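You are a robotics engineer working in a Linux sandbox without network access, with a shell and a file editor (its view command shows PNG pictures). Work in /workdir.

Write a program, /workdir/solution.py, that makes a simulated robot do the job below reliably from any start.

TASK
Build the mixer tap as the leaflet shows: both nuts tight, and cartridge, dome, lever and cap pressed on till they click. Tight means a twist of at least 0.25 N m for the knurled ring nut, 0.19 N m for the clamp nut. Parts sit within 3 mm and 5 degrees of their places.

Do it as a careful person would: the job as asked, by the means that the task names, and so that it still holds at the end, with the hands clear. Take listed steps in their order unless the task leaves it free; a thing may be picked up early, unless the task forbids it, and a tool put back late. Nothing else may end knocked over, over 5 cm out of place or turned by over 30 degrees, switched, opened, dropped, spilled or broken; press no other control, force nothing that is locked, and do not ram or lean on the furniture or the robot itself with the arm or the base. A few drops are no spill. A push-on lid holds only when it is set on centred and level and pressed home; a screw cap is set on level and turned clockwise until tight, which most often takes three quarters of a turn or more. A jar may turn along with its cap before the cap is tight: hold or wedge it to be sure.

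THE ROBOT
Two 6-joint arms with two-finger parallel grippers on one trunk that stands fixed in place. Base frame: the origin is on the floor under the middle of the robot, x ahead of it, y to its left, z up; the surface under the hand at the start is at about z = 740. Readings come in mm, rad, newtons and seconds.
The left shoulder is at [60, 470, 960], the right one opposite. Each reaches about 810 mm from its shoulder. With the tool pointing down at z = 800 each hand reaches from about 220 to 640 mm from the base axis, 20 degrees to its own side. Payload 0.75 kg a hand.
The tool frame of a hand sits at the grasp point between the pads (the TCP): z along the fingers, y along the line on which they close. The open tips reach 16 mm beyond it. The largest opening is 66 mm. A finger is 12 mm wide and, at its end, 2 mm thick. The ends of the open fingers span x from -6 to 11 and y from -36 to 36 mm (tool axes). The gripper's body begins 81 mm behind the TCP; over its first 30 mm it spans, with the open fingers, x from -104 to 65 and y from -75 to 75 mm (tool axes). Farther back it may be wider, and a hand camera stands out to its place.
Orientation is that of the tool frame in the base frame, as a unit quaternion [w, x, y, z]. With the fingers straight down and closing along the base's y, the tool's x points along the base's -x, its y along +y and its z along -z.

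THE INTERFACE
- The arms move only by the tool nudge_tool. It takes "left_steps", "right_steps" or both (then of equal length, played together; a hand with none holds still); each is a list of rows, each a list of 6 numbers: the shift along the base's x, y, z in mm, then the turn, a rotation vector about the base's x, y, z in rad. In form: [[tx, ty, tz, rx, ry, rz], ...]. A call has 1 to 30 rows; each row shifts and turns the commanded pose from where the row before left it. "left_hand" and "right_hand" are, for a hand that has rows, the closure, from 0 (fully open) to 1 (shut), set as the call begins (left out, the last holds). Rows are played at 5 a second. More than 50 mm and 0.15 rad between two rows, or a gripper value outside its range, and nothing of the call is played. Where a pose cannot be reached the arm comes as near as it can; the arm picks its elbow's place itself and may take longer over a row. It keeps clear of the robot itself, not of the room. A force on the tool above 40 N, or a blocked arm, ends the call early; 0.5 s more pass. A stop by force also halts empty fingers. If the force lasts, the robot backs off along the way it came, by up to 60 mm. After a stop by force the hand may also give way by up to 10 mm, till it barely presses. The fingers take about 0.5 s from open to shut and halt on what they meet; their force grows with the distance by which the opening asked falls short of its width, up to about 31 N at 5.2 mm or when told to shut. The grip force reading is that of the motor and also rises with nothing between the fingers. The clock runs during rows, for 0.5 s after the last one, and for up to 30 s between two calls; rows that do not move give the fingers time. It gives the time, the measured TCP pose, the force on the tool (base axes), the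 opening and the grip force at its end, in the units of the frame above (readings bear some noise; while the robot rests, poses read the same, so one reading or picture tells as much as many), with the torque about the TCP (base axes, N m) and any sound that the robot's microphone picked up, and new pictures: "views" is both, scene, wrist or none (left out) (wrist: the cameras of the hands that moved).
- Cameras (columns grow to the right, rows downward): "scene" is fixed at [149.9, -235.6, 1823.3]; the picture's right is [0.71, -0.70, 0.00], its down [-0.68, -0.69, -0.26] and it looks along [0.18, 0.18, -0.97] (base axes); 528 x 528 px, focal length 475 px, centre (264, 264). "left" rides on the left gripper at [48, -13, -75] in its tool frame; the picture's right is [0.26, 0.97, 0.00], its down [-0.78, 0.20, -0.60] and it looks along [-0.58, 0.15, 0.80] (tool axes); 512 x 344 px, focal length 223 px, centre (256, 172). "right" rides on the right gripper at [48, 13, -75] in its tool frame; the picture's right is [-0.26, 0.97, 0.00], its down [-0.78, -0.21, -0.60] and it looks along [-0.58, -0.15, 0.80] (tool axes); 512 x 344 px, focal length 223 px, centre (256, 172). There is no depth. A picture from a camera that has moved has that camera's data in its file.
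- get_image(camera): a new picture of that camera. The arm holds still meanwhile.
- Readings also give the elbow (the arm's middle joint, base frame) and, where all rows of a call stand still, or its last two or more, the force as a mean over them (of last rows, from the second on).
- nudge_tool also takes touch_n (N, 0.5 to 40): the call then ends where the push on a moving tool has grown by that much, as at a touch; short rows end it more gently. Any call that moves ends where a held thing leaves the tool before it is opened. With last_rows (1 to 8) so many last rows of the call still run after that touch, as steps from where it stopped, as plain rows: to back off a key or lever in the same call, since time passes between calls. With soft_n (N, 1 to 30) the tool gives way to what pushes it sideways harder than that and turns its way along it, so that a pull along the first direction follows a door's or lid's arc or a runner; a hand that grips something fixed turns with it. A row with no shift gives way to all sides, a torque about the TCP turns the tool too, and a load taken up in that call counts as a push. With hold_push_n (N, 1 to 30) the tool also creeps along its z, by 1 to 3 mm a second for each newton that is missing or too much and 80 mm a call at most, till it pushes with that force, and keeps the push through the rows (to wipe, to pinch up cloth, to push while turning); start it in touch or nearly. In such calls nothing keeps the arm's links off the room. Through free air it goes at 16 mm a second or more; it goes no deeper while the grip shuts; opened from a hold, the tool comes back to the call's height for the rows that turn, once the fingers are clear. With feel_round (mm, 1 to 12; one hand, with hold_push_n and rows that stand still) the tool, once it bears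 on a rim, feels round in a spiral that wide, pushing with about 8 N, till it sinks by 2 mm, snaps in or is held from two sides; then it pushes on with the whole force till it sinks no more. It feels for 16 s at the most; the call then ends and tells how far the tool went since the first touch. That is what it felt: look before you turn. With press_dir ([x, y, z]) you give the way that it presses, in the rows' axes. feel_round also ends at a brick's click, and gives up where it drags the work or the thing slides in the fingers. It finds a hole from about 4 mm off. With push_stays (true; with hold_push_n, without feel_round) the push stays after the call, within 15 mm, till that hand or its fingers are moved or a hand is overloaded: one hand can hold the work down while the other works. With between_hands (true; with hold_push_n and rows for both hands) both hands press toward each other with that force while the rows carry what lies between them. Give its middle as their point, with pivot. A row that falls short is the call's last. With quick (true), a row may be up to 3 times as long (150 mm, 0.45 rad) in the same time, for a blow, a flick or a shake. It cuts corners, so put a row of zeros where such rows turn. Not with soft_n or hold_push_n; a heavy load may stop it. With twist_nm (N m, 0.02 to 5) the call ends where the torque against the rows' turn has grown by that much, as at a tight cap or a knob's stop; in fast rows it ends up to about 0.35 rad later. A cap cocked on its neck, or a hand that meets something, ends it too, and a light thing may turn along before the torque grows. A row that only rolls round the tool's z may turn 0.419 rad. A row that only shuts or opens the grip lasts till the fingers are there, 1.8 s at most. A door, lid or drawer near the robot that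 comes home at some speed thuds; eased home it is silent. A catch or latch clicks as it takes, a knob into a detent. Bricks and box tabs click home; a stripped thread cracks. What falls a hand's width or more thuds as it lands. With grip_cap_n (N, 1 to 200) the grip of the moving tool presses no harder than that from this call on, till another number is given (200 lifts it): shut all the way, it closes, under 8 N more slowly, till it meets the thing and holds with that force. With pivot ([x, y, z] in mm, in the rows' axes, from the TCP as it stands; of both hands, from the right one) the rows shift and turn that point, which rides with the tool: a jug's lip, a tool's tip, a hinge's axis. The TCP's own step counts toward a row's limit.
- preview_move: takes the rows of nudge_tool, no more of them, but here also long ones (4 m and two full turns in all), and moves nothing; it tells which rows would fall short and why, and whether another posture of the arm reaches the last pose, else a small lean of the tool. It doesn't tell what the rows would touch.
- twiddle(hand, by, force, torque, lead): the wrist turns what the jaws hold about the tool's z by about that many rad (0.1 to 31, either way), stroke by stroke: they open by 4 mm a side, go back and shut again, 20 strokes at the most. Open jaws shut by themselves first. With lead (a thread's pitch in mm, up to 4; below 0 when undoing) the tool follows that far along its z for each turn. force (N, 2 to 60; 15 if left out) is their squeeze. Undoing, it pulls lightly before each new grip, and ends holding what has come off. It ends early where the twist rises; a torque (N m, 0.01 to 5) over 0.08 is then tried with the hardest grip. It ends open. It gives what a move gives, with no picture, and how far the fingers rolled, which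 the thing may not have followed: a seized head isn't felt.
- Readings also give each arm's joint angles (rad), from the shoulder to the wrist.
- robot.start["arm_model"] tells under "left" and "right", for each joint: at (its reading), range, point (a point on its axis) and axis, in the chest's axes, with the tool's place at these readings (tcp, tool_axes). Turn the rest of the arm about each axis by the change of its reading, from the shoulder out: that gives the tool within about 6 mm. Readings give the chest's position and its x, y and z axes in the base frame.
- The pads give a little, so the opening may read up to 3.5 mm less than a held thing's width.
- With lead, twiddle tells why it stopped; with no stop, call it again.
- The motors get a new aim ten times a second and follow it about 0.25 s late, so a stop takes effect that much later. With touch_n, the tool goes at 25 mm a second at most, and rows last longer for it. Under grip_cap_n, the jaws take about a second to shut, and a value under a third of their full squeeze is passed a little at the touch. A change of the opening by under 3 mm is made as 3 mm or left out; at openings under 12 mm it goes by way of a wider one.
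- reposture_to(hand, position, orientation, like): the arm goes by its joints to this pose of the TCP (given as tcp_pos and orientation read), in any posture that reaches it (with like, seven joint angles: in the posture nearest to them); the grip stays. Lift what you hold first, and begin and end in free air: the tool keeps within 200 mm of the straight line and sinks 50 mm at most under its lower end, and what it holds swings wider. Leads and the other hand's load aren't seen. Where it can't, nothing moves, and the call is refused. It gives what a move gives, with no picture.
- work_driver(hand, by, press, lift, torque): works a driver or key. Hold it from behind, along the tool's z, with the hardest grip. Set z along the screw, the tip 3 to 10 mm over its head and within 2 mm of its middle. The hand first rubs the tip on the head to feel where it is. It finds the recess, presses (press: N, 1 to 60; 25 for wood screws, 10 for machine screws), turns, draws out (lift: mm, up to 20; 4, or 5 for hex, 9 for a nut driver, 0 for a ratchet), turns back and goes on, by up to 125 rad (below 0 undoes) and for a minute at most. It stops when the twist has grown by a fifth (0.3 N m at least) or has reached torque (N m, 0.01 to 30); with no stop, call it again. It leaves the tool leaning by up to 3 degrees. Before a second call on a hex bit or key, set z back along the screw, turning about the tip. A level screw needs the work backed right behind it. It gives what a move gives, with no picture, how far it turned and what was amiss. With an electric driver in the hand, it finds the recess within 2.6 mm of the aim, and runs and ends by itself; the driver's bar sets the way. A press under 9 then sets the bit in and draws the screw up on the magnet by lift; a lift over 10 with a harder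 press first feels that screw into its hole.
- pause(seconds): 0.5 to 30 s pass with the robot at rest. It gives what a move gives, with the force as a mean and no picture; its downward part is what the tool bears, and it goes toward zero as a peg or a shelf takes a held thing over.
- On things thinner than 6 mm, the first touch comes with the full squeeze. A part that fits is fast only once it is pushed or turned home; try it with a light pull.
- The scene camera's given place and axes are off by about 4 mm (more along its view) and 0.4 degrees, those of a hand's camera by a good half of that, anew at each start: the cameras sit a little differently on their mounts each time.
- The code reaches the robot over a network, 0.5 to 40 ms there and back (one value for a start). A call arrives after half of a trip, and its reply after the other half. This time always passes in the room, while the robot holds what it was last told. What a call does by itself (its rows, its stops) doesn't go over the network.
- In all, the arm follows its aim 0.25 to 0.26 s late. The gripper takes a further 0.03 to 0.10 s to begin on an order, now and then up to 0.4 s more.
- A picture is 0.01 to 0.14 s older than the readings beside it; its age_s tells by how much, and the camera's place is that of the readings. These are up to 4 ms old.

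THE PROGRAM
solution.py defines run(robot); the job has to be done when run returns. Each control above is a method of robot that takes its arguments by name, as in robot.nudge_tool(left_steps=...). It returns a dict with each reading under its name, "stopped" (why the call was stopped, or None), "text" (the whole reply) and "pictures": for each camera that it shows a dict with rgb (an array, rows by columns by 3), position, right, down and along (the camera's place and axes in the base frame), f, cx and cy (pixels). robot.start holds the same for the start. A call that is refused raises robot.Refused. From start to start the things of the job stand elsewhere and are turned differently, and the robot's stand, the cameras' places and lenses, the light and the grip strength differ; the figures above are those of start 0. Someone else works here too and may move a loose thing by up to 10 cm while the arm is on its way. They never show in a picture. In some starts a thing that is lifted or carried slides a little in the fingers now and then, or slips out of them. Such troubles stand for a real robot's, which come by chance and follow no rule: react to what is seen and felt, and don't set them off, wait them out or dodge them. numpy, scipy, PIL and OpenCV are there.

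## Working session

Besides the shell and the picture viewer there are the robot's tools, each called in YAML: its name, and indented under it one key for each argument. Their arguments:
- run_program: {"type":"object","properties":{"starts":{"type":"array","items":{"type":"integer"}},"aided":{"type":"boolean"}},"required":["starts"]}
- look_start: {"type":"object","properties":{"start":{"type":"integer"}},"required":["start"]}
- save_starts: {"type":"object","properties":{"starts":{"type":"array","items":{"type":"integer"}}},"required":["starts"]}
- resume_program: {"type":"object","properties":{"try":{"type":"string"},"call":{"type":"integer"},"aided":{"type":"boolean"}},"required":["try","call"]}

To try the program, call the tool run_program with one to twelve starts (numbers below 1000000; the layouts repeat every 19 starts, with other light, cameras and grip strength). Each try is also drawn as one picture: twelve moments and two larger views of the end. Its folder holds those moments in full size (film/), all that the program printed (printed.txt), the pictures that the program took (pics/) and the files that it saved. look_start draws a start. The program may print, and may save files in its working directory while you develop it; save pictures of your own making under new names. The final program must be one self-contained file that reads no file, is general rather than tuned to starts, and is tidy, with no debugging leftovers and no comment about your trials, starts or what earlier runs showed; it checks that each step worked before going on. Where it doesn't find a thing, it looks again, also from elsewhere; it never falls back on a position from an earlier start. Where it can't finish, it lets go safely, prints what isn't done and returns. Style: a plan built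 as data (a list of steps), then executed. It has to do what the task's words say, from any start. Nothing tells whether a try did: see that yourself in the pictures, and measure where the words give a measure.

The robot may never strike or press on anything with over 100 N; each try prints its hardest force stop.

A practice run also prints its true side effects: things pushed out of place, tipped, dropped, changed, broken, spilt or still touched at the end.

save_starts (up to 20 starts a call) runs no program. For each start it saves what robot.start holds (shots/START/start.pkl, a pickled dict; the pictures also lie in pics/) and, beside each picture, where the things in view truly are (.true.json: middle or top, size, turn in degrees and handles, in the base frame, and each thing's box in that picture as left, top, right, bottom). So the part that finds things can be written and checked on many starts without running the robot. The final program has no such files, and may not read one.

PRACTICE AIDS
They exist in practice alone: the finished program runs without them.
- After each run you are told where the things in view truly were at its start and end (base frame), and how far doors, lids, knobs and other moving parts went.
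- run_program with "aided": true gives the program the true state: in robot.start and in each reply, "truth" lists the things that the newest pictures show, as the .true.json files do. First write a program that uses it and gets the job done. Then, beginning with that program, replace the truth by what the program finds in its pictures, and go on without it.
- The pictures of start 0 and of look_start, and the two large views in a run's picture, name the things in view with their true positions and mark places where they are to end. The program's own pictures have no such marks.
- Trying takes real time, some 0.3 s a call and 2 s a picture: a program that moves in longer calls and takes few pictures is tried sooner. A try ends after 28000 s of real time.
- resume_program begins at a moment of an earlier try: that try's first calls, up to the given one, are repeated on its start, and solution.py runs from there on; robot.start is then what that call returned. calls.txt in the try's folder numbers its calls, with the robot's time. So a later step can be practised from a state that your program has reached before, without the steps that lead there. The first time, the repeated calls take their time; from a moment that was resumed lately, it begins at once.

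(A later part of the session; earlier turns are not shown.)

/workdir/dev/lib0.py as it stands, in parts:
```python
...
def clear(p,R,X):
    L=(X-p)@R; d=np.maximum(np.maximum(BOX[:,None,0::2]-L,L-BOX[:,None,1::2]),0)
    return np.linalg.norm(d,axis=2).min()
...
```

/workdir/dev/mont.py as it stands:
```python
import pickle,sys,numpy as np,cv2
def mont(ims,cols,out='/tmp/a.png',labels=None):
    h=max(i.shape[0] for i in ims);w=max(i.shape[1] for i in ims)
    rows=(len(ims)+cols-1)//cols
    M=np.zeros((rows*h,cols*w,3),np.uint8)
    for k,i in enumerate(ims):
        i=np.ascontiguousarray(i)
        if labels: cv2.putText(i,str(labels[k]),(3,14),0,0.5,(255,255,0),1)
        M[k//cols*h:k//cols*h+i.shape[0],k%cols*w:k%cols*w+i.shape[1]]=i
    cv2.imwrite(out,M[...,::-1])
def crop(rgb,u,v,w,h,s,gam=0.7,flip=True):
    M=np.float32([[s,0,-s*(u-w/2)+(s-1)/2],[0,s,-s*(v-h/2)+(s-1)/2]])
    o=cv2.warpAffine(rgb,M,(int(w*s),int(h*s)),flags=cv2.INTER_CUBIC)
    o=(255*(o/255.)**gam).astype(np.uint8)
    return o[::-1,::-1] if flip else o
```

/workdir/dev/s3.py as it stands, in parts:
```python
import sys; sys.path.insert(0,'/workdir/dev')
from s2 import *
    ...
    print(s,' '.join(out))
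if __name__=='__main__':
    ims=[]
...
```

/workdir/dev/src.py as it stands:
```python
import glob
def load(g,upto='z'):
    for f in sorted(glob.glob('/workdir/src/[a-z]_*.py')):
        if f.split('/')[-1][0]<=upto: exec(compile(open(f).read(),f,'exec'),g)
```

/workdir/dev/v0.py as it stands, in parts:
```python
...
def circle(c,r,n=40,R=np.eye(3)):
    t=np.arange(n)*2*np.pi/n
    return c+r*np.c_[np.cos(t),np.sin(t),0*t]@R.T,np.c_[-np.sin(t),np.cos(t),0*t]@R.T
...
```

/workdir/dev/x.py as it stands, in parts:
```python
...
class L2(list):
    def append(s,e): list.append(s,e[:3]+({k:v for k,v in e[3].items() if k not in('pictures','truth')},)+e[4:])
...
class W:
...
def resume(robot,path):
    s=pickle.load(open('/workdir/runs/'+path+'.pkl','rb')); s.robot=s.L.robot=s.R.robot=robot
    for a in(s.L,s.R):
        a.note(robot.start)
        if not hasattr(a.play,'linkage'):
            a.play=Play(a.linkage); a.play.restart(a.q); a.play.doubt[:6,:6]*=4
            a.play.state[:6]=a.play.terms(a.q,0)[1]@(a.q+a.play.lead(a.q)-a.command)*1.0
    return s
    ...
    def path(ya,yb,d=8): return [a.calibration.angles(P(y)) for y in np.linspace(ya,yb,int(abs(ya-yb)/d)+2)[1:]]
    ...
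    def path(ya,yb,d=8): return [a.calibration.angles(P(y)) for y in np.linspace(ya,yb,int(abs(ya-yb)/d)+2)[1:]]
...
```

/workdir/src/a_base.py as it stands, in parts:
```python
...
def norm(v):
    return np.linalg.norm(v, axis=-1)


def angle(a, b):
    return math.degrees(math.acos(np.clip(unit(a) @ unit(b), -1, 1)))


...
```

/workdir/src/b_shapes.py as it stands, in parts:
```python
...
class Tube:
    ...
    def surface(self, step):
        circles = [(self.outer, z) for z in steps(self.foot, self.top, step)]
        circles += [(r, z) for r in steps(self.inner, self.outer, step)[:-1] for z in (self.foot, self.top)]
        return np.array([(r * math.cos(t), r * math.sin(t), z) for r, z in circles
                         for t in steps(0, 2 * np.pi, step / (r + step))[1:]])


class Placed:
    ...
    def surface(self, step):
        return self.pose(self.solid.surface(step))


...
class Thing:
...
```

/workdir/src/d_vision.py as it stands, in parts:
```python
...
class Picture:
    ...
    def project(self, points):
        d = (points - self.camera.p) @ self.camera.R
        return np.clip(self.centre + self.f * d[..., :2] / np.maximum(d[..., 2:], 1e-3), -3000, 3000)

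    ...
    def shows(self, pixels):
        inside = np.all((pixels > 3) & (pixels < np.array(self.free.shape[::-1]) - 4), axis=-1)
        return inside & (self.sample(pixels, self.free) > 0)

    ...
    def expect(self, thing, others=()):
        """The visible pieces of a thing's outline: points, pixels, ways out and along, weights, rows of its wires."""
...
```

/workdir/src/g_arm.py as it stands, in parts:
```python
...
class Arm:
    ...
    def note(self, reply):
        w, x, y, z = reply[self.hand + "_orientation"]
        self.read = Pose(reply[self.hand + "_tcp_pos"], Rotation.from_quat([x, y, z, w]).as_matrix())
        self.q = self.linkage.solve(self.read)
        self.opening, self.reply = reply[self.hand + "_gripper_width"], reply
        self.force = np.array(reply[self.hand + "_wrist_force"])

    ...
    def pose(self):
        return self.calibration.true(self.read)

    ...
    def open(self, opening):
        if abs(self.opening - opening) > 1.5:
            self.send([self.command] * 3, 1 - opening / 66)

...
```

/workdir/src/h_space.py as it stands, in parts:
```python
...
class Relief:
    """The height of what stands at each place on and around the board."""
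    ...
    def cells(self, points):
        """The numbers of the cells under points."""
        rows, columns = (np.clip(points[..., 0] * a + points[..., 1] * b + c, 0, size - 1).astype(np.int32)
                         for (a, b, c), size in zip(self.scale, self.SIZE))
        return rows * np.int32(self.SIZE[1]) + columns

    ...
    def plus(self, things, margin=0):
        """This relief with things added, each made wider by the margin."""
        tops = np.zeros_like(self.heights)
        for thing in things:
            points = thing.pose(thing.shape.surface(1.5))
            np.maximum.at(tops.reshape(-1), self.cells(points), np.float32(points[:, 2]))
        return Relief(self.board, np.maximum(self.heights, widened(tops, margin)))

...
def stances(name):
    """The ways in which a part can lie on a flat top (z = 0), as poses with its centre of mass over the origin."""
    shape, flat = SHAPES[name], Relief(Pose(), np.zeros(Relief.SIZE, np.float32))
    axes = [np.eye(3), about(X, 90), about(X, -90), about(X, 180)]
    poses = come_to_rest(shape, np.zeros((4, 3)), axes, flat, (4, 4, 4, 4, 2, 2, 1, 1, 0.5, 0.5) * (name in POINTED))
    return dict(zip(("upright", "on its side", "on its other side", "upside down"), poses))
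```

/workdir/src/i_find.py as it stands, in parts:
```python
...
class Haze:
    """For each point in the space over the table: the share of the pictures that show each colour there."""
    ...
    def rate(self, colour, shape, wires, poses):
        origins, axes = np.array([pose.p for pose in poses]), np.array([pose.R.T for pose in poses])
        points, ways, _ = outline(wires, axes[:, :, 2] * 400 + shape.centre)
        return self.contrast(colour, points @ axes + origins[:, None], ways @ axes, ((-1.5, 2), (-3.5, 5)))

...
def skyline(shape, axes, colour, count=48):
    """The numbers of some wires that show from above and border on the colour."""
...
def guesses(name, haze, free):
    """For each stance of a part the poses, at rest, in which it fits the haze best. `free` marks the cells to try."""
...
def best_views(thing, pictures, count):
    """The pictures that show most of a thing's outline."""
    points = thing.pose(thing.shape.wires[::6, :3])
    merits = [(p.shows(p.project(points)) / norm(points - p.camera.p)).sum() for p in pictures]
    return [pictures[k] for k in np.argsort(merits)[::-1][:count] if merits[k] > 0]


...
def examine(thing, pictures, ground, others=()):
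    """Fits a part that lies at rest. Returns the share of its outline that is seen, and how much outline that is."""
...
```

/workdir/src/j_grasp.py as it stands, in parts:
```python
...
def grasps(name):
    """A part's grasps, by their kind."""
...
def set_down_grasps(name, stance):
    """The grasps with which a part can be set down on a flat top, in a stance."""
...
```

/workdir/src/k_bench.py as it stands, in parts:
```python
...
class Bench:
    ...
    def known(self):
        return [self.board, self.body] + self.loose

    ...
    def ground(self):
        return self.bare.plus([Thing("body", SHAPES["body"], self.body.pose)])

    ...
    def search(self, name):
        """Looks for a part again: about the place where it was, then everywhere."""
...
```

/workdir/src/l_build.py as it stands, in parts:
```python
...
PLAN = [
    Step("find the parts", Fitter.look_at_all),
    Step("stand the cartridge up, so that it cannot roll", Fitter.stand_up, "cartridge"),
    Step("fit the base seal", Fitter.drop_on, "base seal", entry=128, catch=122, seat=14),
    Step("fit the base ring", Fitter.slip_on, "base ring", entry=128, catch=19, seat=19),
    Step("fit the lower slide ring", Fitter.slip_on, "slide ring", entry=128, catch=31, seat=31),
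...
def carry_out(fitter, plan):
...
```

```bash
cd /workdir; cat > dev/h.py <<'EOF'
"""dev harness: loads src, logs NOTEs to log.txt, pickles the fitter at each step"""
import sys,pickle,os,time,traceback,glob; sys.path.insert(0,'/workdir/dev')
import src; src.load(globals(),'z'); OPTIONS=[]
from mont import *
np.set_printoptions(precision=1,suppress=True,linewidth=200)
NM={'tap body':'body','swivel spout':'spout','knurled ring nut':'ring nut','tap cartridge':'cartridge','dome cover':'dome','mixer lever':'lever','lever cap':'cap'}
class S: clock=0; n=0; truth=[]; calls=0; f=None; fitter=None
class Proxy:
    def __init__(s,r): s.r=r; s.start=r.start; s.Refused=r.Refused
    def __getattr__(s,k):
        f=getattr(s.r,k)
        def g(**a):
            r=f(**a); S.calls+=1; S.clock=r.get('clock',S.clock)
            if r.get('pictures') and 'truth' in r: S.truth=[dict(t,name=NM.get(t['name'],t['name'])) for t in r['truth'] if 'size' in t]
            ex=[l for l in r['text'].split('\n') if l.startswith('heard')]
            if ex or r.get('stopped'): NOTE('   !!',*ex,str(r.get('stopped'))[:110])
            return r
        return g
def drawpic(p,things,s=2,box=None):
    im=np.ascontiguousarray(cv2.resize((255*(p.rgb/255.)**.7).astype(np.uint8),None,fx=s,fy=s,interpolation=cv2.INTER_CUBIC))
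    for t in things:
        for u in p.expect(t,things)[1]: cv2.circle(im,tuple(np.round((u+.5)*s-.5).astype(int)),0,(0,255,0),-1)
    if box is not None:
        u=np.round(p.project(np.array(box[0],float))*s).astype(int); w,h=box[1]*s//2,box[2]*s//2
        im=np.pad(im,((h,h),(w,w),(0,0))); u=np.clip(u,0,[512*s,344*s]); im=im[u[1]:u[1]+2*h,u[0]:u[0]+2*w]
    return im[::-1,::-1]
def where(f,a):
    q=f.body.pose.inv@a.pose@a.load.pose; return np.r_[q.p,np.degrees(np.cross(Z,q.z))[:2]]
def fmt(v):
    if isinstance(v,(float,np.floating)): return '%.2f'%v
    if isinstance(v,np.ndarray): return '['+' '.join('%.1f'%x for x in v.ravel())+']'
    if isinstance(v,(list,tuple)): return '('+' '.join(map(fmt,v))+')'
    return str(v)
def bbc(t):
    P=t.pose(t.shape.surface(4)); return (P.min(0)+P.max(0))/2
def tru(t):
    c=[u for u in S.truth if u['name']==t.name]
    if not c: return ''
    u=min(c,key=lambda u:norm(u['centre']-t.centre)); return 'T%s t%d y%d'%(fmt(np.array(u['centre'])),u['tilt'],u['yaw'])
def dump(f,name):
    r=f.robot; f.robot=None
    for a in f.arms: a.robot=None; a.reply={k:v for k,v in a.reply.items() if k!='pictures'}
    pickle.dump(f,open(name,'wb')); f.robot=r
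    for a in f.arms: a.robot=r
def NOTE(*args,pic=None,mark=None,survey=None):
    if S.f is None: S.f=open('log.txt','a'); os.makedirs('notes',exist_ok=True)
    tail=''
    if pic:
        S.n+=1; p,th=pic; tail='#%d %s'%(S.n,tru(th[0]))
        cv2.imwrite('notes/%03d.jpg'%S.n,np.ascontiguousarray(drawpic(p,th,2)[...,::-1]),[cv2.IMWRITE_JPEG_QUALITY,92])
        pickle.dump((p.rgb,{k:v for k,v in p.__dict__.items() if k not in('rgb','image','free')},np.packbits(p.free),[(t.name,t.pose) for t in th],S.truth),open('notes/%03d.pkl'%S.n,'wb'))
    if mark:
        f,k=mark; dump(f,'m%d.pkl'%k); tail='(%d) cpu %d calls %d'%(k,time.process_time(),S.calls)
        if getattr(S,'stop',None)==k: S.f.write('%.1f STOP (%d)\n'%(S.clock,k)); S.f.flush(); raise Stop
    if survey:
        f,pics,haze=survey; S.n+=1
        im=np.clip(np.stack([haze.shares[PALE,3]+haze.shares[SCARLET,3]+haze.shares[YELLOW,4],haze.shares[PALE,3]+haze.shares[YELLOW,4]+haze.shares[BLACK,4],haze.shares[PALE,3]+haze.shares[AZURE,5]],-1)*200+(1-f.table[...,None])*[0,0,55]+(f.fixed.heights[...,None]>f.bare.heights[...,None]+5)*[0,50,0],0,255).astype(np.uint8)
        for t in f.loose: im.reshape(-1,3)[haze.ground.cells(t.pose(t.shape.wires[::3,:3]))]=(255,0,255)
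        cv2.imwrite('notes/%03d.jpg'%S.n,cv2.resize(im[::-1,::-1,::-1],None,fx=2,fy=2))
        pickle.dump([(p.rgb,{k:v for k,v in p.__dict__.items() if k not in('rgb','image','free')},np.packbits(p.free)) for p in pics],open('notes/%03d.pkl'%S.n,'wb'))
        sh={id(o[2]):o[0] for o in OPTIONS}
        tail='#%d '%S.n+'; '.join('%s %s t%d %.2f'%(t.name,fmt(t.centre),angle(t.pose.z,Z),sh.get(id(t),0)) for t in f.loose if args[0]=='found' or t.name==args[1]); OPTIONS.clear()
    S.f.write('%.1f '%S.clock+' '.join(map(fmt,args))+' '+tail+'\n'); S.f.flush()
class Stop(Exception): pass
def loadpic(rgb,d,free):
    p=Picture.__new__(Picture); p.__dict__.update(d); p.rgb=rgb; p.image=cv2.GaussianBlur(rgb.astype(np.float32),(0,0),.7); p.free=np.unpackbits(free)[:rgb.size//3].reshape(rgb.shape[:2]); return p
def guarded(fn):
    try: fn()
    except Stop: print('stopped as asked')
    except Exception: tb=traceback.format_exc(); print(tb[-700:]); NOTE('CRASH',tb)
    print('clock %d cpu %d calls %d'%(S.clock,time.process_time(),S.calls))
def fresh(robot,stop=None):
    S.stop=stop; guarded(lambda:run(Proxy(robot)))
def revive(robot,run_,k):
    f=pickle.load(open('/workdir/runs/%s/m%d.pkl'%(run_,k),'rb')); f.robot=r=Proxy(robot)
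    f.fittings=[s for s in PLAN[k:] if s.entry]
    for t in f.loose: t.shape=SHAPES[t.name]
    for a in f.arms: a.robot=r; a.note(robot.start)
    return f
def resume(robot,run_,k,stop=None):
    S.stop=stop; guarded(lambda:carry_out(revive(robot,run_,k),PLAN[k:]))
EOF
cat > dev/callno.py <<'EOF'
import sys,re
run,k=sys.argv[1:3]
c=[float(l.split()[0]) for l in open(f'/workdir/runs/{run}/log.txt') if re.search(r'(STEP|STOP).*\(%s\)'%k,l)][0]
print([l.strip() for l in open(f'/workdir/runs/{run}/calls.txt') if abs(float(l.split()[1])-c)<.06])
EOF
cat > dev/n.py <<'EOF'
"""n.py run n n n [crop]: montage of note pictures -> /tmp/a.png"""
import sys,glob,pickle,cv2,numpy as np; sys.path.insert(0,'/workdir/dev')
from mont import mont
ims,lab=[],[]; run=None; sc=.5; crop=None
for a in sys.argv[1:]:
    if a.startswith('s='): sc=float(a[2:]); continue
    if a.startswith('c='): crop=list(map(int,a[2:].split(','))); continue
    if '_' in a: run=glob.glob('/workdir/runs/'+a.replace('_','_start'))[0]; continue
    im=cv2.imread('%s/notes/%03d.jpg'%(run,int(a)))[...,::-1]
    if crop: im=im[crop[1]:crop[3],crop[0]:crop[2]]
    ims.append(cv2.resize(im,None,fx=sc,fy=sc,interpolation=cv2.INTER_AREA)); lab.append(run.split('start')[1]+'#'+a)
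mont(ims,min(len(ims),max(1,1540//max(i.shape[1] for i in ims))),labels=lab)
EOF
cat > solution.py <<'EOF'
import sys; sys.path.insert(0,'/workdir/dev')
import h
def run(robot): h.fresh(robot)
EOF
export OMP_NUM_THREADS=1 OPENBLAS_NUM_THREADS=1; python3 - <<'EOF'
import sys,time; sys.path.insert(0,'/workdir/dev')
from h import *
for n in PINCHES:
    t=time.time(); print(n,len(grasps(n)),{s:sorted({g.kind[:2] for g in set_down_grasps(n,s)})[::4] for s in stances(n)},'%.1f'%(time.time()-t))
EOF
```

```text
base seal 17 {'upright': [(0, -20), (0, 0), (0, 20)], 'on its side': [(0, -40)], 'on its other side': [(0, -40)], 'upside down': []} 0.1
base ring 72 {'upright': [(0, -35), (0, -15), (0, 5), (0, 25), (0, 45)], 'on its side': [(0, -135), (0, -115), (0, -95), (0, -75), (0, -55), (0, -35), (0, 60), (0, 80), (0, 100), (0, 120), (0, 140)], 'on its other side': [(0, -135), (0, -115), (0, -95), (0, -75), (0, -55), (0, -35), (0, 60), (0, 80), (0, 100), (0, 120), (0, 140)], 'upside down': [(0, -175), (0, -155), (0, -135), (0, 160), (0, 180)]} 0.2
slide ring 72 {'upright': [(0, -35), (0, -15), (0, 5), (0, 25), (0, 45)], 'on its side': [(0, -135), (0, -115), (0, -95), (0, -75), (0, -55), (0, -35), (0, 60), (0, 80), (0, 100), (0, 120), (0, 140)], 'on its other side': [(0, -135), (0, -115), (0, -95), (0, -75), (0, -55), (0, -35), (0, 60), (0, 80), (0, 100), (0, 120), (0, 140)], 'upside down': [(0, -175), (0, -155), (0, -135), (0, 160), (0, 180)]} 0.3
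spout 354 {'upright': [(0, -35), (0, -15), (0, 5), (0, 25), (1, 90)], 'on its side': [(0, -35)], 'on its other side': [(0, -35)], 'upside down': [(1, -90)]} 0.2
ring nut 72 {'upright': [(0, -35), (0, -15), (0, 5), (0, 25), (0, 45)], 'on its side': [(0, -130), (0, -110), (0, -90), (0, -70), (0, -50), (0, 50), (0, 70), (0, 90), (0, 110), (0, 130)], 'on its other side': [(0, -130), (0, -110), (0, -90), (0, -70), (0, -50), (0, 50), (0, 70), (0, 90), (0, 110), (0, 130)], 'upside down': [(0, -175), (0, -155), (0, -135), (0, 160), (0, 180)]} 0.3
cartridge 87 {'upright': [(0, -35), (0, -15), (0, 5), (0, 25), (1, -40), (1, -20), (1, 0), (1, 20), (1, 40)], 'on its side': [(1, -125), (1, -105), (1, -85), (1, -65), (1, -45), (1, 65), (1, 85), (1, 105), (1, 125)], 'on its other side': [(1, -125), (1, -105), (1, -85), (1, -65), (1, -45), (1, 65), (1, 85), (1, 105), (1, 125)], 'upside down': [(1, -175), (1, -155), (1, -135), (1, 135), (1, 155), (1, 175)]} 0.3
clamp nut 72 {'upright': [(0, -35), (0, -15), (0, 5), (0, 25), (0, 45)], 'on its side': [(0, -130), (0, -110), (0, -90), (0, -70), (0, -50), (0, 55), (0, 75), (0, 95), (0, 115), (0, 135)], 'on its other side': [(0, -130), (0, -110), (0, -90), (0, -70), (0, -50), (0, 55), (0, 75), (0, 95), (0, 115), (0, 135)], 'upside down': [(0, -175), (0, -155), (0, -135), (0, 160), (0, 180)]} 0.3
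limiter ring 72 {'upright': [(0, -35), (0, -15), (0, 5), (0, 25), (0, 45)], 'on its side': [(0, -130), (0, -110), (0, -90), (0, -70), (0, -50), (0, 55), (0, 75), (0, 95), (0, 115), (0, 135)], 'on its other side': [(0, -130), (0, -110), (0, -90), (0, -70), (0, -50), (0, 55), (0, 75), (0, 95), (0, 115), (0, 135)], 'upside down': [(0, -175), (0, -155), (0, -135), (0, 160), (0, 180)]} 0.3
dome 72 {'upright': [(0, -40), (0, -20), (0, 0), (0, 20), (0, 40)], 'on its side': [(0, -130), (0, -110), (0, -90), (0, -70), (0, -50), (0, 50), (0, 70), (0, 90), (0, 110), (0, 130)], 'on its other side': [(0, -130), (0, -110), (0, -90), (0, -70), (0, -50), (0, 50), (0, 70), (0, 90), (0, 110), (0, 130)], 'upside down': [(0, -175), (0, -155), (0, -135), (0, 150), (0, 170)]} 0.3
lever 895 {'upright': [(0, -35), (0, -15), (0, 5), (0, 25), (0, 45)], 'on its side': [], 'on its other side': [], 'upside down': [(0, -175), (0, -155), (0, -135), (0, 140), (0, 160), (0, 180)]} 0.7
cap 72 {'upright': [(0, -35), (0, -15), (0, 5), (0, 25), (0, 45)], 'on its side': [(0, -125), (0, -105), (0, -85), (0, -65), (0, -45), (0, 70), (0, 90), (0, 110), (0, 130)], 'on its other side': [(0, -125), (0, -105), (0, -85), (0, -65), (0, -45), (0, 70), (0, 90), (0, 110), (0, 130)], 'upside down': [(0, -175), (0, -155), (0, -135), (0, 160), (0, 180)]} 0.3
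```

run_program:
  starts: [31,29]
  aided: true

```text
start 31: the program ran to its end; ended at 610 s after 314 calls; force stops 0; side effects: none; picture: runs/031_start31/film.png
truly, at the start (base frame, mm): base seal middle [366.0, 26.0, 765.0], turned -90.0 degrees; base ring middle [466.0, 26.0, 762.0], turned -90.0 degrees; slide ring middle [366.0, 111.0, 766.0], turned -90.0 degrees; swivel spout middle [478.0, -300.0, 787.0], turned 0.0 degrees; slide ring middle [466.0, 111.0, 766.0], turned -90.0 degrees; limiter ring middle [322.0, -157.0, 760.0], turned 12.0 degrees; knurled ring nut middle [381.0, 223.0, 762.0], turned 35.0 degrees; tap cartridge middle [324.0, -92.0, 773.0], turned 84.0 degrees; clamp nut middle [499.0, 184.0, 766.0], turned 157.0 degrees; dome cover middle [411.0, -289.0, 772.0], turned -90.0 degrees; mixer lever middle [348.0, -333.0, 769.0], turned 0.0 degrees; lever cap middle [411.0, -369.0, 761.0], turned -90.0 degrees; tap body middle [441.0, -99.0, 820.0], turned -90.0 degrees; tap parts board middle [416.0, -99.0, 760.0], turned -90.0 degrees
truly, at the end (base frame, mm): base seal middle [462.0, -114.0, 798.0], turned -137.0 degrees; base ring middle [466.0, 26.0, 762.0], turned -90.0 degrees; slide ring middle [366.0, 111.0, 766.0], turned -90.0 degrees; swivel spout middle [478.0, -300.0, 787.0], turned 0.0 degrees; slide ring middle [466.0, 111.0, 766.0], turned -90.0 degrees; limiter ring middle [322.0, -157.0, 760.0], turned 12.0 degrees; knurled ring nut middle [381.0, 223.0, 762.0], turned 35.0 degrees; tap cartridge middle [349.0, -217.0, 790.0], turned 149.0 degrees; clamp nut middle [499.0, 184.0, 766.0], turned 157.0 degrees; dome cover middle [411.0, -289.0, 772.0], turned -90.0 degrees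; mixer lever middle [348.0, -333.0, 769.0], turned 0.0 degrees; lever cap middle [411.0, -369.0, 761.0], turned -90.0 degrees; tap body middle [441.0, -99.0, 820.0], turned -90.0 degrees; tap parts board middle [416.0, -99.0, 760.0], turned -90.0 degrees; cup divider middle [443.0, 534.0, 806.0], turned -90.0 degrees; leaflet middle [670.0, -122.0, 873.0], turned -84.0 degrees
truly, parts that move: brown mailer left inner wall turns from 90 (shut) to 0 (open) degrees: 0 at the start, 0 to 0 on the way, 0 at the end; brown mailer left wall top turns from 90 (shut) to 0 (open) degrees: 0 at the start, 0 to 0 on the way, 0 at the end; brown mailer left outer wall turns from 90 (shut) to 0 (open) degrees: -0 at the start, -0 to -0 on the way, -0 at the end
fit the base seal: the seal does not lie on the plate
fit the base seal: the base seal is not in sight
fit the base seal: the base seal is not in sight
fit the base seal: the base seal is not in sight
not done: fit the base seal; fit the base ring; fit the lower slide ring; make room for the spout; fit the spout; fit the upper slide ring; start the ring nut; tighten the ring nut; press in the cartridge; start the clamp nut; tighten the clamp nut; fit the limiter ring; press on the dome; press on the lever; press on the cap; take the hands away
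clock 610 cpu 79 calls 314

start 29: the program ran to its end; ended at 500 s after 230 calls; force stops 0; side effects: none; picture: runs/031_start29/film.png
truly, at the start (base frame, mm): base seal middle [416.0, 26.0, 765.0], turned -90.0 degrees; base ring middle [577.0, 38.0, 760.0], turned 89.0 degrees; slide ring middle [416.0, 111.0, 766.0], turned -90.0 degrees; swivel spout middle [528.0, -300.0, 787.0], turned 0.0 degrees; slide ring middle [516.0, 111.0, 766.0], turned -90.0 degrees; limiter ring middle [382.0, -70.0, 760.0], turned -131.0 degrees; knurled ring nut middle [432.0, 247.0, 760.0], turned -146.0 degrees; tap cartridge middle [380.0, -161.0, 774.0], turned -54.0 degrees; clamp nut middle [555.0, 187.0, 766.0], turned 47.0 degrees; dome cover middle [461.0, -289.0, 772.0], turned -90.0 degrees; mixer lever middle [398.0, -333.0, 769.0], turned 0.0 degrees; lever cap middle [458.0, -407.0, 761.0], turned -111.0 degrees; tap body middle [491.0, -99.0, 820.0], turned -90.0 degrees; tap parts board middle [466.0, -99.0, 760.0], turned -90.0 degrees; leaflet middle [747.0, -191.0, 873.0], turned -95.0 degrees; fudge box middle [496.0, -512.0, 749.0], turned -3.0 degrees
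truly, at the end (base frame, mm): base seal middle [491.0, -98.0, 772.0], turned -129.0 degrees; base ring middle [619.0, -20.0, 746.0], turned 81.0 degrees; slide ring middle [416.0, 111.0, 766.0], turned -90.0 degrees; swivel spout middle [528.0, -300.0, 787.0], turned 0.0 degrees; slide ring middle [516.0, 111.0, 766.0], turned -90.0 degrees; limiter ring middle [382.0, -70.0, 760.0], turned -131.0 degrees; knurled ring nut middle [432.0, 247.0, 760.0], turned -146.0 degrees; tap cartridge middle [315.0, 9.0, 774.0], turned 112.0 degrees; clamp nut middle [555.0, 187.0, 766.0], turned 47.0 degrees; dome cover middle [461.0, -289.0, 772.0], turned -90.0 degrees; mixer lever middle [398.0, -333.0, 769.0], turned 0.0 degrees; lever cap middle [458.0, -407.0, 761.0], turned -111.0 degrees; tap body middle [491.0, -99.0, 820.0], turned -90.0 degrees; tap parts board middle [466.0, -99.0, 760.0], turned -90.0 degrees; leaflet middle [747.0, -191.0, 873.0], turned -95.0 degrees; cup divider middle [493.0, 534.0, 806.0], turned -90.0 degrees
truly, parts that move: brown mailer left inner wall turns from 90 (shut) to 0 (open) degrees: 0 at the start, 0 to 0 on the way, 0 at the end; brown mailer left front ear turns from 90 (shut) to 0 (open) degrees: -0 at the start, -0 to -0 on the way, -0 at the end; brown mailer left wall top turns from 90 (shut) to 0 (open) degrees: 0 at the start, 0 to 0 on the way, 0 at the end; brown mailer left outer wall turns from 90 (shut) to 0 (open) degrees: -0 at the start, -0 to -0 on the way, -0 at the end
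fit the base ring: the base ring is not in sight
fit the base ring: there is no way to take hold of the base ring
fit the base ring: there is no way to take hold of the base ring
fit the base ring: there is no way to take hold of the base ring
not done: fit the base ring; fit the lower slide ring; make room for the spout; fit the spout; fit the upper slide ring; start the ring nut; tighten the ring nut; press in the cartridge; start the clamp nut; tighten the clamp nut; fit the limiter ring; press on the dome; press on the lever; press on the cap; take the hands away
clock 499 cpu 80 calls 230
```

```bash
cd /workdir; cut -c1-700 runs/031_start31/log.txt | head -50; echo; cut -c1-700 runs/031_start29/log.txt | head -50
```

```text
0.0 STEP find the parts (0) cpu 0 calls 0
45.1 calibrated left 10 0.72 [1.0 -0.2 1.0 -2.3 0.6 -4.7] [3.5 0.2 2.4] [440.7 -99.8 756.0] 
89.2 calibrated right 11 0.69 [-0.2 -0.4 -0.6 2.2 -1.5 -1.0] [-5.5 -6.2 -1.2] [441.1 -100.4 756.0] 
89.2 found #1 slide ring [465.2 110.0 766.6] t0 0.86; slide ring [364.9 109.6 766.7] t0 0.82; limiter ring [322.9 -159.2 760.3] t0 0.82; cartridge [313.3 -92.5 773.1] t86 0.76; clamp nut [497.4 183.2 769.0] t0 0.64; base seal [365.5 24.4 765.5] t0 0.64; cap [412.9 -370.4 762.0] t0 0.75; spout [480.6 -275.3 789.1] t0 0.53; lever [349.5 -306.7 768.2] t0 0.58; base ring [465.5 25.0 761.4] t0 0.71; dome [412.2 -290.4 772.9] t0 0.62; ring nut [379.5 221.4 761.9] t0 0.57
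89.2 STEP stand the cartridge up, so that it cannot roll (1) cpu 43 calls 46
89.2 pick right cartridge (1 -90 0) [313.3 -92.5 773.1] tilt 86.61 slant 5.53 
123.9 see cartridge 0.65 [0.4 0.1 0.5] [-0.0 -0.4 -0.8] #2 T[324.0 -92.0 773.0] t90 y84
129.6 at [-0.7 0.3 -0.8] [-3.6 -5.5 2.4] 
133.1 set down cartridge [265.9 -220.0 757.5] tilt 90.00 slant 0.00 
137.8 load cartridge 33.20 0.64 [-0.2 0.2 -1.3] [0.0 -1.0 0.3] #3 T[265.0 -252.0 780.0] t94 y-42
141.0 down [-1.1 0.3 0.7] [-4.7 -5.0 9.1] 
147.7 see cartridge 0.74 [4.3 1.5 0.0] [-0.0 -0.0 0.9] #4 T[269.0 -250.0 758.0] t90 y1
147.7 pick right cartridge (1 -90 0) [269.8 -242.0 757.5] tilt 90.00 slant 0.00 
150.3 see cartridge 0.72 [-0.1 0.1 -0.0] [-0.0 0.0 0.2] #5 T[269.0 -250.0 758.0] t90 y1
155.2 at [-0.3 -0.3 -0.2] [1.0 0.8 3.7] 
158.7 set down cartridge [265.9 -220.0 757.5] tilt 90.00 slant 0.00 
160.8 load cartridge 33.20 0.61 [-0.2 0.2 -0.4] [0.0 1.7 0.7] #6 T[266.0 -251.0 781.0] t90 y0
163.9 down [-0.5 -1.1 0.5] [-1.3 -1.5 13.4] 
170.7 see cartridge 0.74 [1.9 0.8 -0.0] [-0.0 0.0 0.2] #7 T[267.0 -252.0 758.0] t90 y0
170.7 pick right cartridge (1 55 0) [267.6 -244.1 757.4] tilt 90.00 slant 35.00 
179.6 see cartridge 0.61 [0.1 0.3 0.0] [-0.0 0.0 0.4] #8 T[267.0 -252.0 758.0] t90 y0
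188.3 at [1.0 -0.4 -0.1] [-2.6 -1.4 2.5] 
191.8 set down cartridge [349.9 -219.6 756.0] tilt 0.00 slant 55.00 
200.5 load cartridge 33.20 0.31 [-0.1 0.3 -1.4] [-0.1 1.0 0.8] #9 T[348.0 -217.0 811.0] t1 y150
203.4 down [0.4 -0.3 0.1] [-1.1 -4.7 4.9] 
210.0 see cartridge 0.55 [-0.4 0.0 0.0] [-0.0 0.0 -1.1] #10 T[349.0 -218.0 790.0] t0 y149
210.0 STEP fit the base seal (2) cpu 46 calls 101
210.0 pick right base seal (0 0 0) [365.5 24.4 765.5] tilt 0.00 slant 0.00 
219.4 see base seal 0.67 [0.8 0.1 0.1] [0.0 -0.0 0.0] #11 T[366.0 26.0 765.0] t0 y-90
225.1 at [0.2 -0.9 0.1] [-9.0 -14.9 5.2] 
234.0 load base seal 4.30 0.32 [1.9 -0.3 -4.2] [0.2 0.2 0.0] #12 T[438.0 -104.0 906.0] t15 y-175
234.0 body 0.71 [0.6 0.3 0.0] 0.32 #13 T[441.0 -99.0 820.0] t0 y-90
236.3 over right 0.59 [0.3 -0.3 134.5 -0.3 -0.3] 
245.3 hooked [0.3 0.8 121.2 7.5 6.8] [4.6 3.2 6.0] #14 T[441.0 -99.0 820.0] t0 y-90
252.4 seated? base seal 0.14 [0.6 0.4 14.0] #15 T[439.0 -101.0 876.0] t28 y-176
268.8 seated? base seal 0.08 [0.2 -0.1 14.0] #16 T[443.0 -113.0 918.0] t41 y173
286.3 seated? base seal 0.04 [0.1 0.9 14.1] #17 T[451.0 -97.0 874.0] t55 y-102
311.3 TROUBLE the seal does not lie on the plate 
329.7 searched base seal False () #18 
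416.7 searched base seal True () #19 
416.7 TROUBLE the base seal is not in sight 
509.0 searched base seal True () #20 
509.0 TROUBLE the base seal is not in sight 
601.4 searched base seal True () #21 
601.4 TROUBLE the base seal is not in sight 

0.0 STEP find the parts (0) cpu 0 calls 0
43.1 calibrated left 10 0.74 [0.1 0.2 -0.2 0.0 -1.0 3.9] [-9.6 -5.5 0.5] [486.5 -104.4 756.0] 
87.9 calibrated right 11 0.70 [0.4 0.2 0.1 -0.7 -0.6 0.0] [-4.7 -6.8 -0.2] [486.6 -104.7 756.0] 
87.9 found #1 slide ring [511.2 105.4 766.5] t0 0.83; slide ring [411.0 105.4 766.5] t0 0.82; clamp nut [549.8 181.8 768.9] t0 0.74; base seal [411.3 20.2 765.5] t0 0.72; limiter ring [377.6 -75.9 760.2] t0 0.80; cartridge [368.0 -173.9 773.4] t89 0.72; cap [454.8 -412.9 762.0] t0 0.77; lever [394.6 -310.9 768.1] t0 0.61; spout [525.5 -279.6 788.7] t0 0.52; dome [457.1 -294.7 773.0] t0 0.63; ring nut [427.4 240.5 760.4] t31 0.62
87.9 STEP stand the cartridge up, so that it cannot roll (1) cpu 42 calls 46
87.9 pick right cartridge (1 100 0) [368.0 -173.9 773.4] tilt 89.94 slant 10.26 
121.2 see cartridge 0.68 [0.3 0.6 0.0] [0.0 -0.0 0.0] #2 T[380.0 -161.0 774.0] t89 y-54
127.8 at [0.7 0.0 -0.7] [-3.9 -3.4 2.9] 
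131.3 set down cartridge [310.4 -20.1 757.5] tilt 90.00 slant 10.00 
135.6 load cartridge 33.10 0.54 [0.1 0.1 0.2] [-0.0 -0.4 0.1] #3 T[313.0 19.0 780.0] t90 y-1
138.8 down [1.9 0.9 0.3] [-5.0 -9.9 2.5] 
146.8 see cartridge 0.66 [-0.5 0.7 -0.0] [0.0 -0.0 -0.4] #4 T[317.0 22.0 758.0] t90 y0
146.8 pick left cartridge (1 55 0) [312.0 5.4 757.4] tilt 90.00 slant 35.00 
156.0 see cartridge 0.72 [-0.1 -0.3 0.0] [0.0 0.0 -0.4] #5 T[317.0 22.0 758.0] t90 y0
161.5 at [0.1 -0.0 -0.5] [-4.0 4.8 3.4] 
165.0 set down cartridge [310.4 3.9 740.0] tilt 0.00 slant 55.00 
174.7 load cartridge 33.40 0.43 [-1.0 -0.5 -0.5] [0.1 0.3 0.0] #6 T[314.0 12.0 796.0] t0 y112
178.8 down [0.3 -1.1 0.9] [-3.9 5.6 7.3] 
185.3 see cartridge 0.43 [0.6 -2.7 0.0] [-0.0 -0.0 -0.5] #7 T[315.0 9.0 774.0] t0 y112
185.3 STEP fit the base seal (2) cpu 44 calls 84
185.3 pick right base seal (0 5 0) [411.3 20.2 765.5] tilt 0.00 slant 5.00 
199.6 see base seal 0.73 [-0.0 0.3 0.1] [0.0 -0.0 0.0] #8 T[416.0 26.0 765.0] t0 y-90
205.0 at [0.3 -0.6 1.0] [-2.6 -4.5 5.9] 
213.0 load base seal 4.10 0.93 [3.2 0.0 -2.4] [0.7 -0.6 -0.4] #9 T[490.0 -104.0 904.0] t1 y-143
213.0 body 0.76 [0.2 -0.2 0.0] 0.32 #10 T[491.0 -99.0 820.0] t0 y-90
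215.6 over right 4.31 [0.6 0.3 134.9 -0.1 -0.1] 
221.6 hooked [-0.1 2.7 119.5 7.3 6.8] [-10.2 -7.8 2.6] #11 T[491.0 -99.0 820.0] t0 y-90
229.0 seated? base seal 0.88 [-0.2 0.4 14.0] #12 T[491.0 -98.0 772.0] t0 y-129
229.0 STEP fit the base ring (3) cpu 45 calls 106
312.8 searched base ring True () #13 
312.8 TROUBLE the base ring is not in sight 
405.4 searched base ring True (([572.6 32.3 758.2] 28.22)) #14 base ring [572.6 32.3 758.2] t28 0.53
405.4 pick left base ring (0 60 0) [572.6 32.3 758.2] tilt 28.22 slant 33.33 
423.8 see base ring 0.03 [0.0 0.3 -0.0] [-0.2 0.1 0.2] #15 T[619.0 -20.0 746.0] t0 y81
440.9 searched base ring False (([614.7 -25.7 745.5] 0.01)) #16 base ring [614.7 -25.7 745.5] t0 0.85
440.9 TROUBLE there is no way to take hold of the base ring 
470.8 searched base ring False (([614.6 -25.8 745.5] 0.01)) #17 base ring [614.6 -25.8 745.5] t0 0.83
470.8 TROUBLE there is no way to take hold of the base ring 
493.8 searched base ring False (([614.6 -26.1 745.5] 0.01)) #18 base ring [614.6 -26.1 745.5] t0 0.83
493.8 TROUBLE there is no way to take hold of the base ring 
```

```bash
cd /workdir; python3 dev/n.py 031_31 12 14 15 16 17 031_29 9 11 12 15; ls runs/031_start31/film
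```

```text
00_0s.png
01_21s.png
02_44s.png
03_70s.png
04_123s.png
05_155s.png
06_209s.png
07_260s.png
08_323s.png
09_404s.png
10_500s.png
11_610s.png
```

View /tmp/a.png

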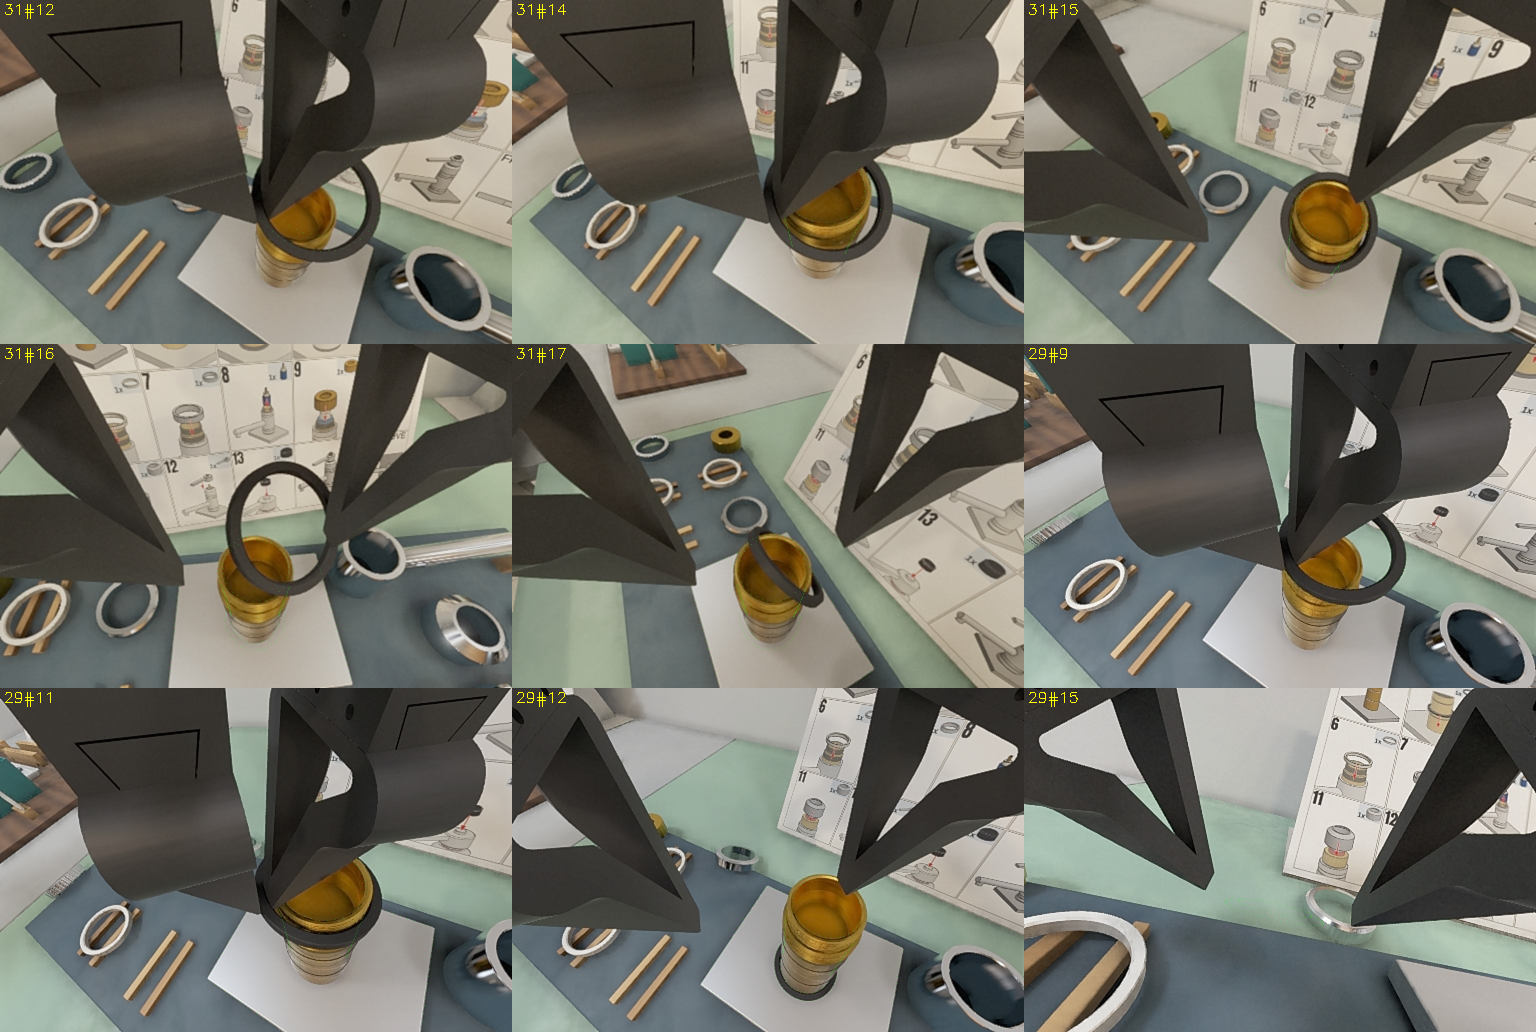

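```bash
cd /workdir; cat > dev/sv.py <<'EOF'
"""sv.py run note x y z: crops of the survey pictures about a point"""
import sys; sys.path.insert(0,'/workdir/dev')
from h import *
run=glob.glob('/workdir/runs/'+sys.argv[1].replace('_','_start'))[0]
pics=[loadpic(*d) for d in pickle.load(open('%s/notes/%03d.pkl'%(run,int(sys.argv[2])),'rb'))]
P=np.array(list(map(float,sys.argv[3:6]))); ims=[];lab=[]
for k,p in enumerate(pics):
    if p.shows(p.project(P[None]))[0]: ims.append(drawpic(p,[],3,(P,80,70))); lab.append('%d d%d'%(k,norm(P-p.camera.p)))
mont(ims,6,labels=lab)
EOF
python3 dev/sv.py 031_29 1 572.6 32.3 758; python3 - <<'EOF'
import cv2,numpy as np
a=cv2.imread('/tmp/a.png'); b=cv2.imread('/workdir/runs/031_start29/notes/001.jpg'); c=cv2.resize(cv2.imread('/workdir/runs/031_start31/film/05_155s.png'),None,fx=1,fy=1)
print(a.shape,b.shape,c.shape)
c=cv2.resize(c,(int(c.shape[1]*520/c.shape[0]),520))
r=np.concatenate([b,c],1); W=max(r.shape[1],a.shape[1]); cv2.imwrite('/tmp/a.png',np.concatenate([np.pad(x,((0,0),(0,W-x.shape[1]),(0,0))) for x in (a,r)]))
EOF
```

```text
(420, 1440, 3) (520, 960, 3) (400, 640, 3)
```

View /tmp/a.png

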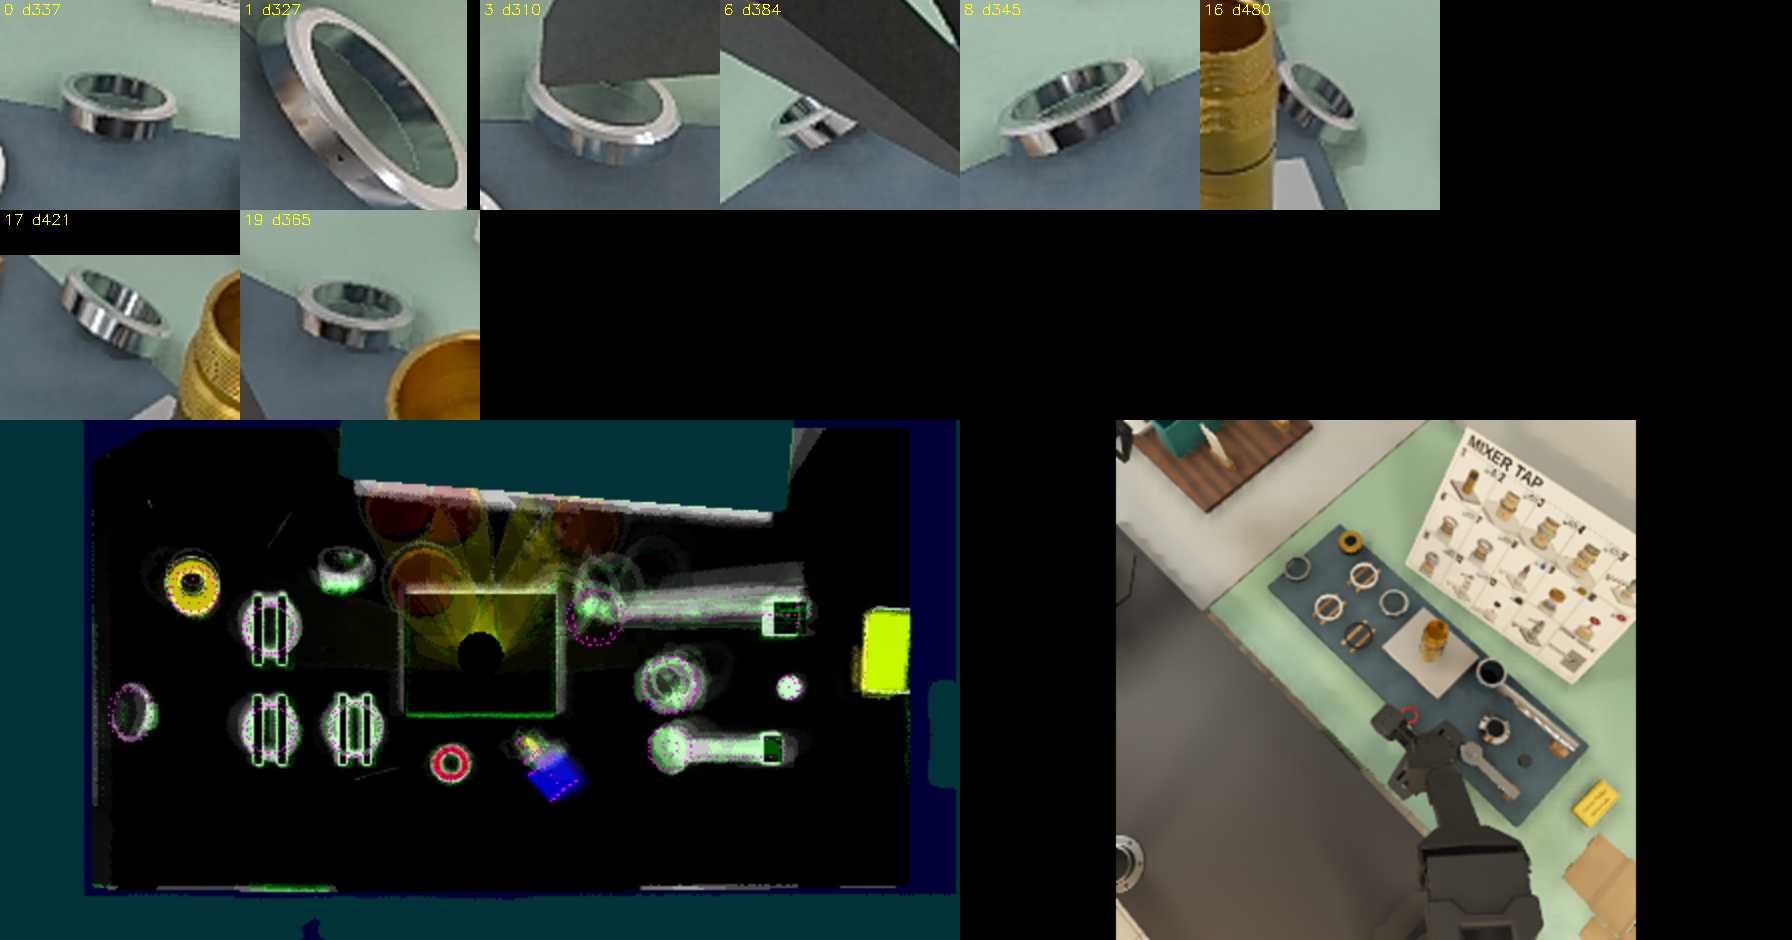

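```bash
cd /workdir; cat > dev/rf.py <<'EOF'
"""rf.py run note name x y : guesses for one part from saved pictures"""
import sys; sys.path.insert(0,'/workdir/dev')
from h import *
def setup(run,note,m=1):
    run=glob.glob('/workdir/runs/'+run.replace('_','_start'))[0]
    pics=[loadpic(*d) for d in pickle.load(open('%s/notes/%03d.pkl'%(run,int(note)),'rb'))]
    f=pickle.load(open(run+'/m%d.pkl'%m,'rb'))
    for t in f.loose: t.shape=SHAPES[t.name]
    return f,pics,Haze(pics,f.ground)
if __name__=='__main__':
    f,pics,haze=setup(*sys.argv[1:3]); name=sys.argv[3]; free=f.table*(haze.ground.heights<800)
    others=[t for t in f.loose if t.name!=name and (t.name in COLOURS or t.name in POINTED)]
    haze.shares[:BARE]*=free; taken=Relief(haze.ground.board).plus([f.body]+others,6).heights>TABLE_Z
    sh=SHAPES[name]
    for pose in guesses(name,haze,free*~taken):
        t=Thing(name,sh,pose); c=t.centre; tl=angle(pose.z,Z); w=sh.wires[skyline(sh,pose.R,COLOURS.get(name,PALE))]
        r=haze.rate(COLOURS.get(name,PALE),sh,w,[pose])[0]
        s=examine(t,best_views(t,pics,5),haze.ground,f.known[:2]); print(c,'t%d'%tl,'%.2f'%r,'->',t.centre,'t%d'%angle(t.pose.z,Z),'%.2f %d'%s)
EOF
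export OMP_NUM_THREADS=1 OPENBLAS_NUM_THREADS=1; python3 dev/rf.py 031_29 1 "base ring"; python3 dev/rf.py 031_29 14 "base ring"
```

```text
[410.  104.2 768.5] t0 0.41 -> [410.1 104.2 768.4] t0 0.21 307
[510.  104.5 768.5] t0 0.38 -> [508.7 104.9 768.4] t0 0.25 312
[429.6 240.3 759. ] t27 0.31 -> [427.9 241.8 757.3] t32 0.51 199
[553.8 180.7 761.5] t0 0.25 -> [549.9 185.9 761.5] t0 0.20 231
[410.3  20.2 768.5] t0 0.21 -> [404.2  17.  768.4] t0 0.19 264
[ 631.4 -315.1  769.5] t90 0.73 -> [ 633.1 -314.2  769.5] t90 0.05 103
[ 635.2 -263.1  769.5] t90 0.73 -> [ 642.4 -257.6  769.5] t90 0.08 71
[514.  104.6 769.5] t179 0.27 -> [512.1 104.5 769.5] t179 0.46 138
[553.8 180.7 762.5] t179 0.24 -> [550.5 187.7 762.5] t179 0.27 109
[410.  104.2 768.5] t0 0.42 -> [409.9 104.3 768.4] t0 0.21 292
[510.  104.5 768.5] t0 0.39 -> [507.8 105.3 768.4] t0 0.25 324
[429.6 240.3 759. ] t27 0.33 -> [427.5 241.3 758. ] t32 0.51 199
[566.3  32.7 760.7] t32 0.26 -> [572.6  32.3 758.2] t28 0.53 174
[553.8 180.7 761.5] t0 0.26 -> [551.8 179.4 761.5] t0 0.17 276
[ 631.4 -311.1  769.5] t90 0.72 -> [ 638.4 -316.6  769.5] t90 0.04 102
[ 646.7 -111.   769.5] t90 0.72 -> [ 650.3 -104.6  769.4] t90 0.06 95
[394.2  60.2 766.3] t172 0.11 -> [392.5  55.8 766.3] t172 0.16 113
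[514.  104.6 769.5] t179 0.28 -> [512.2 104.8 769.5] t179 0.36 153
```

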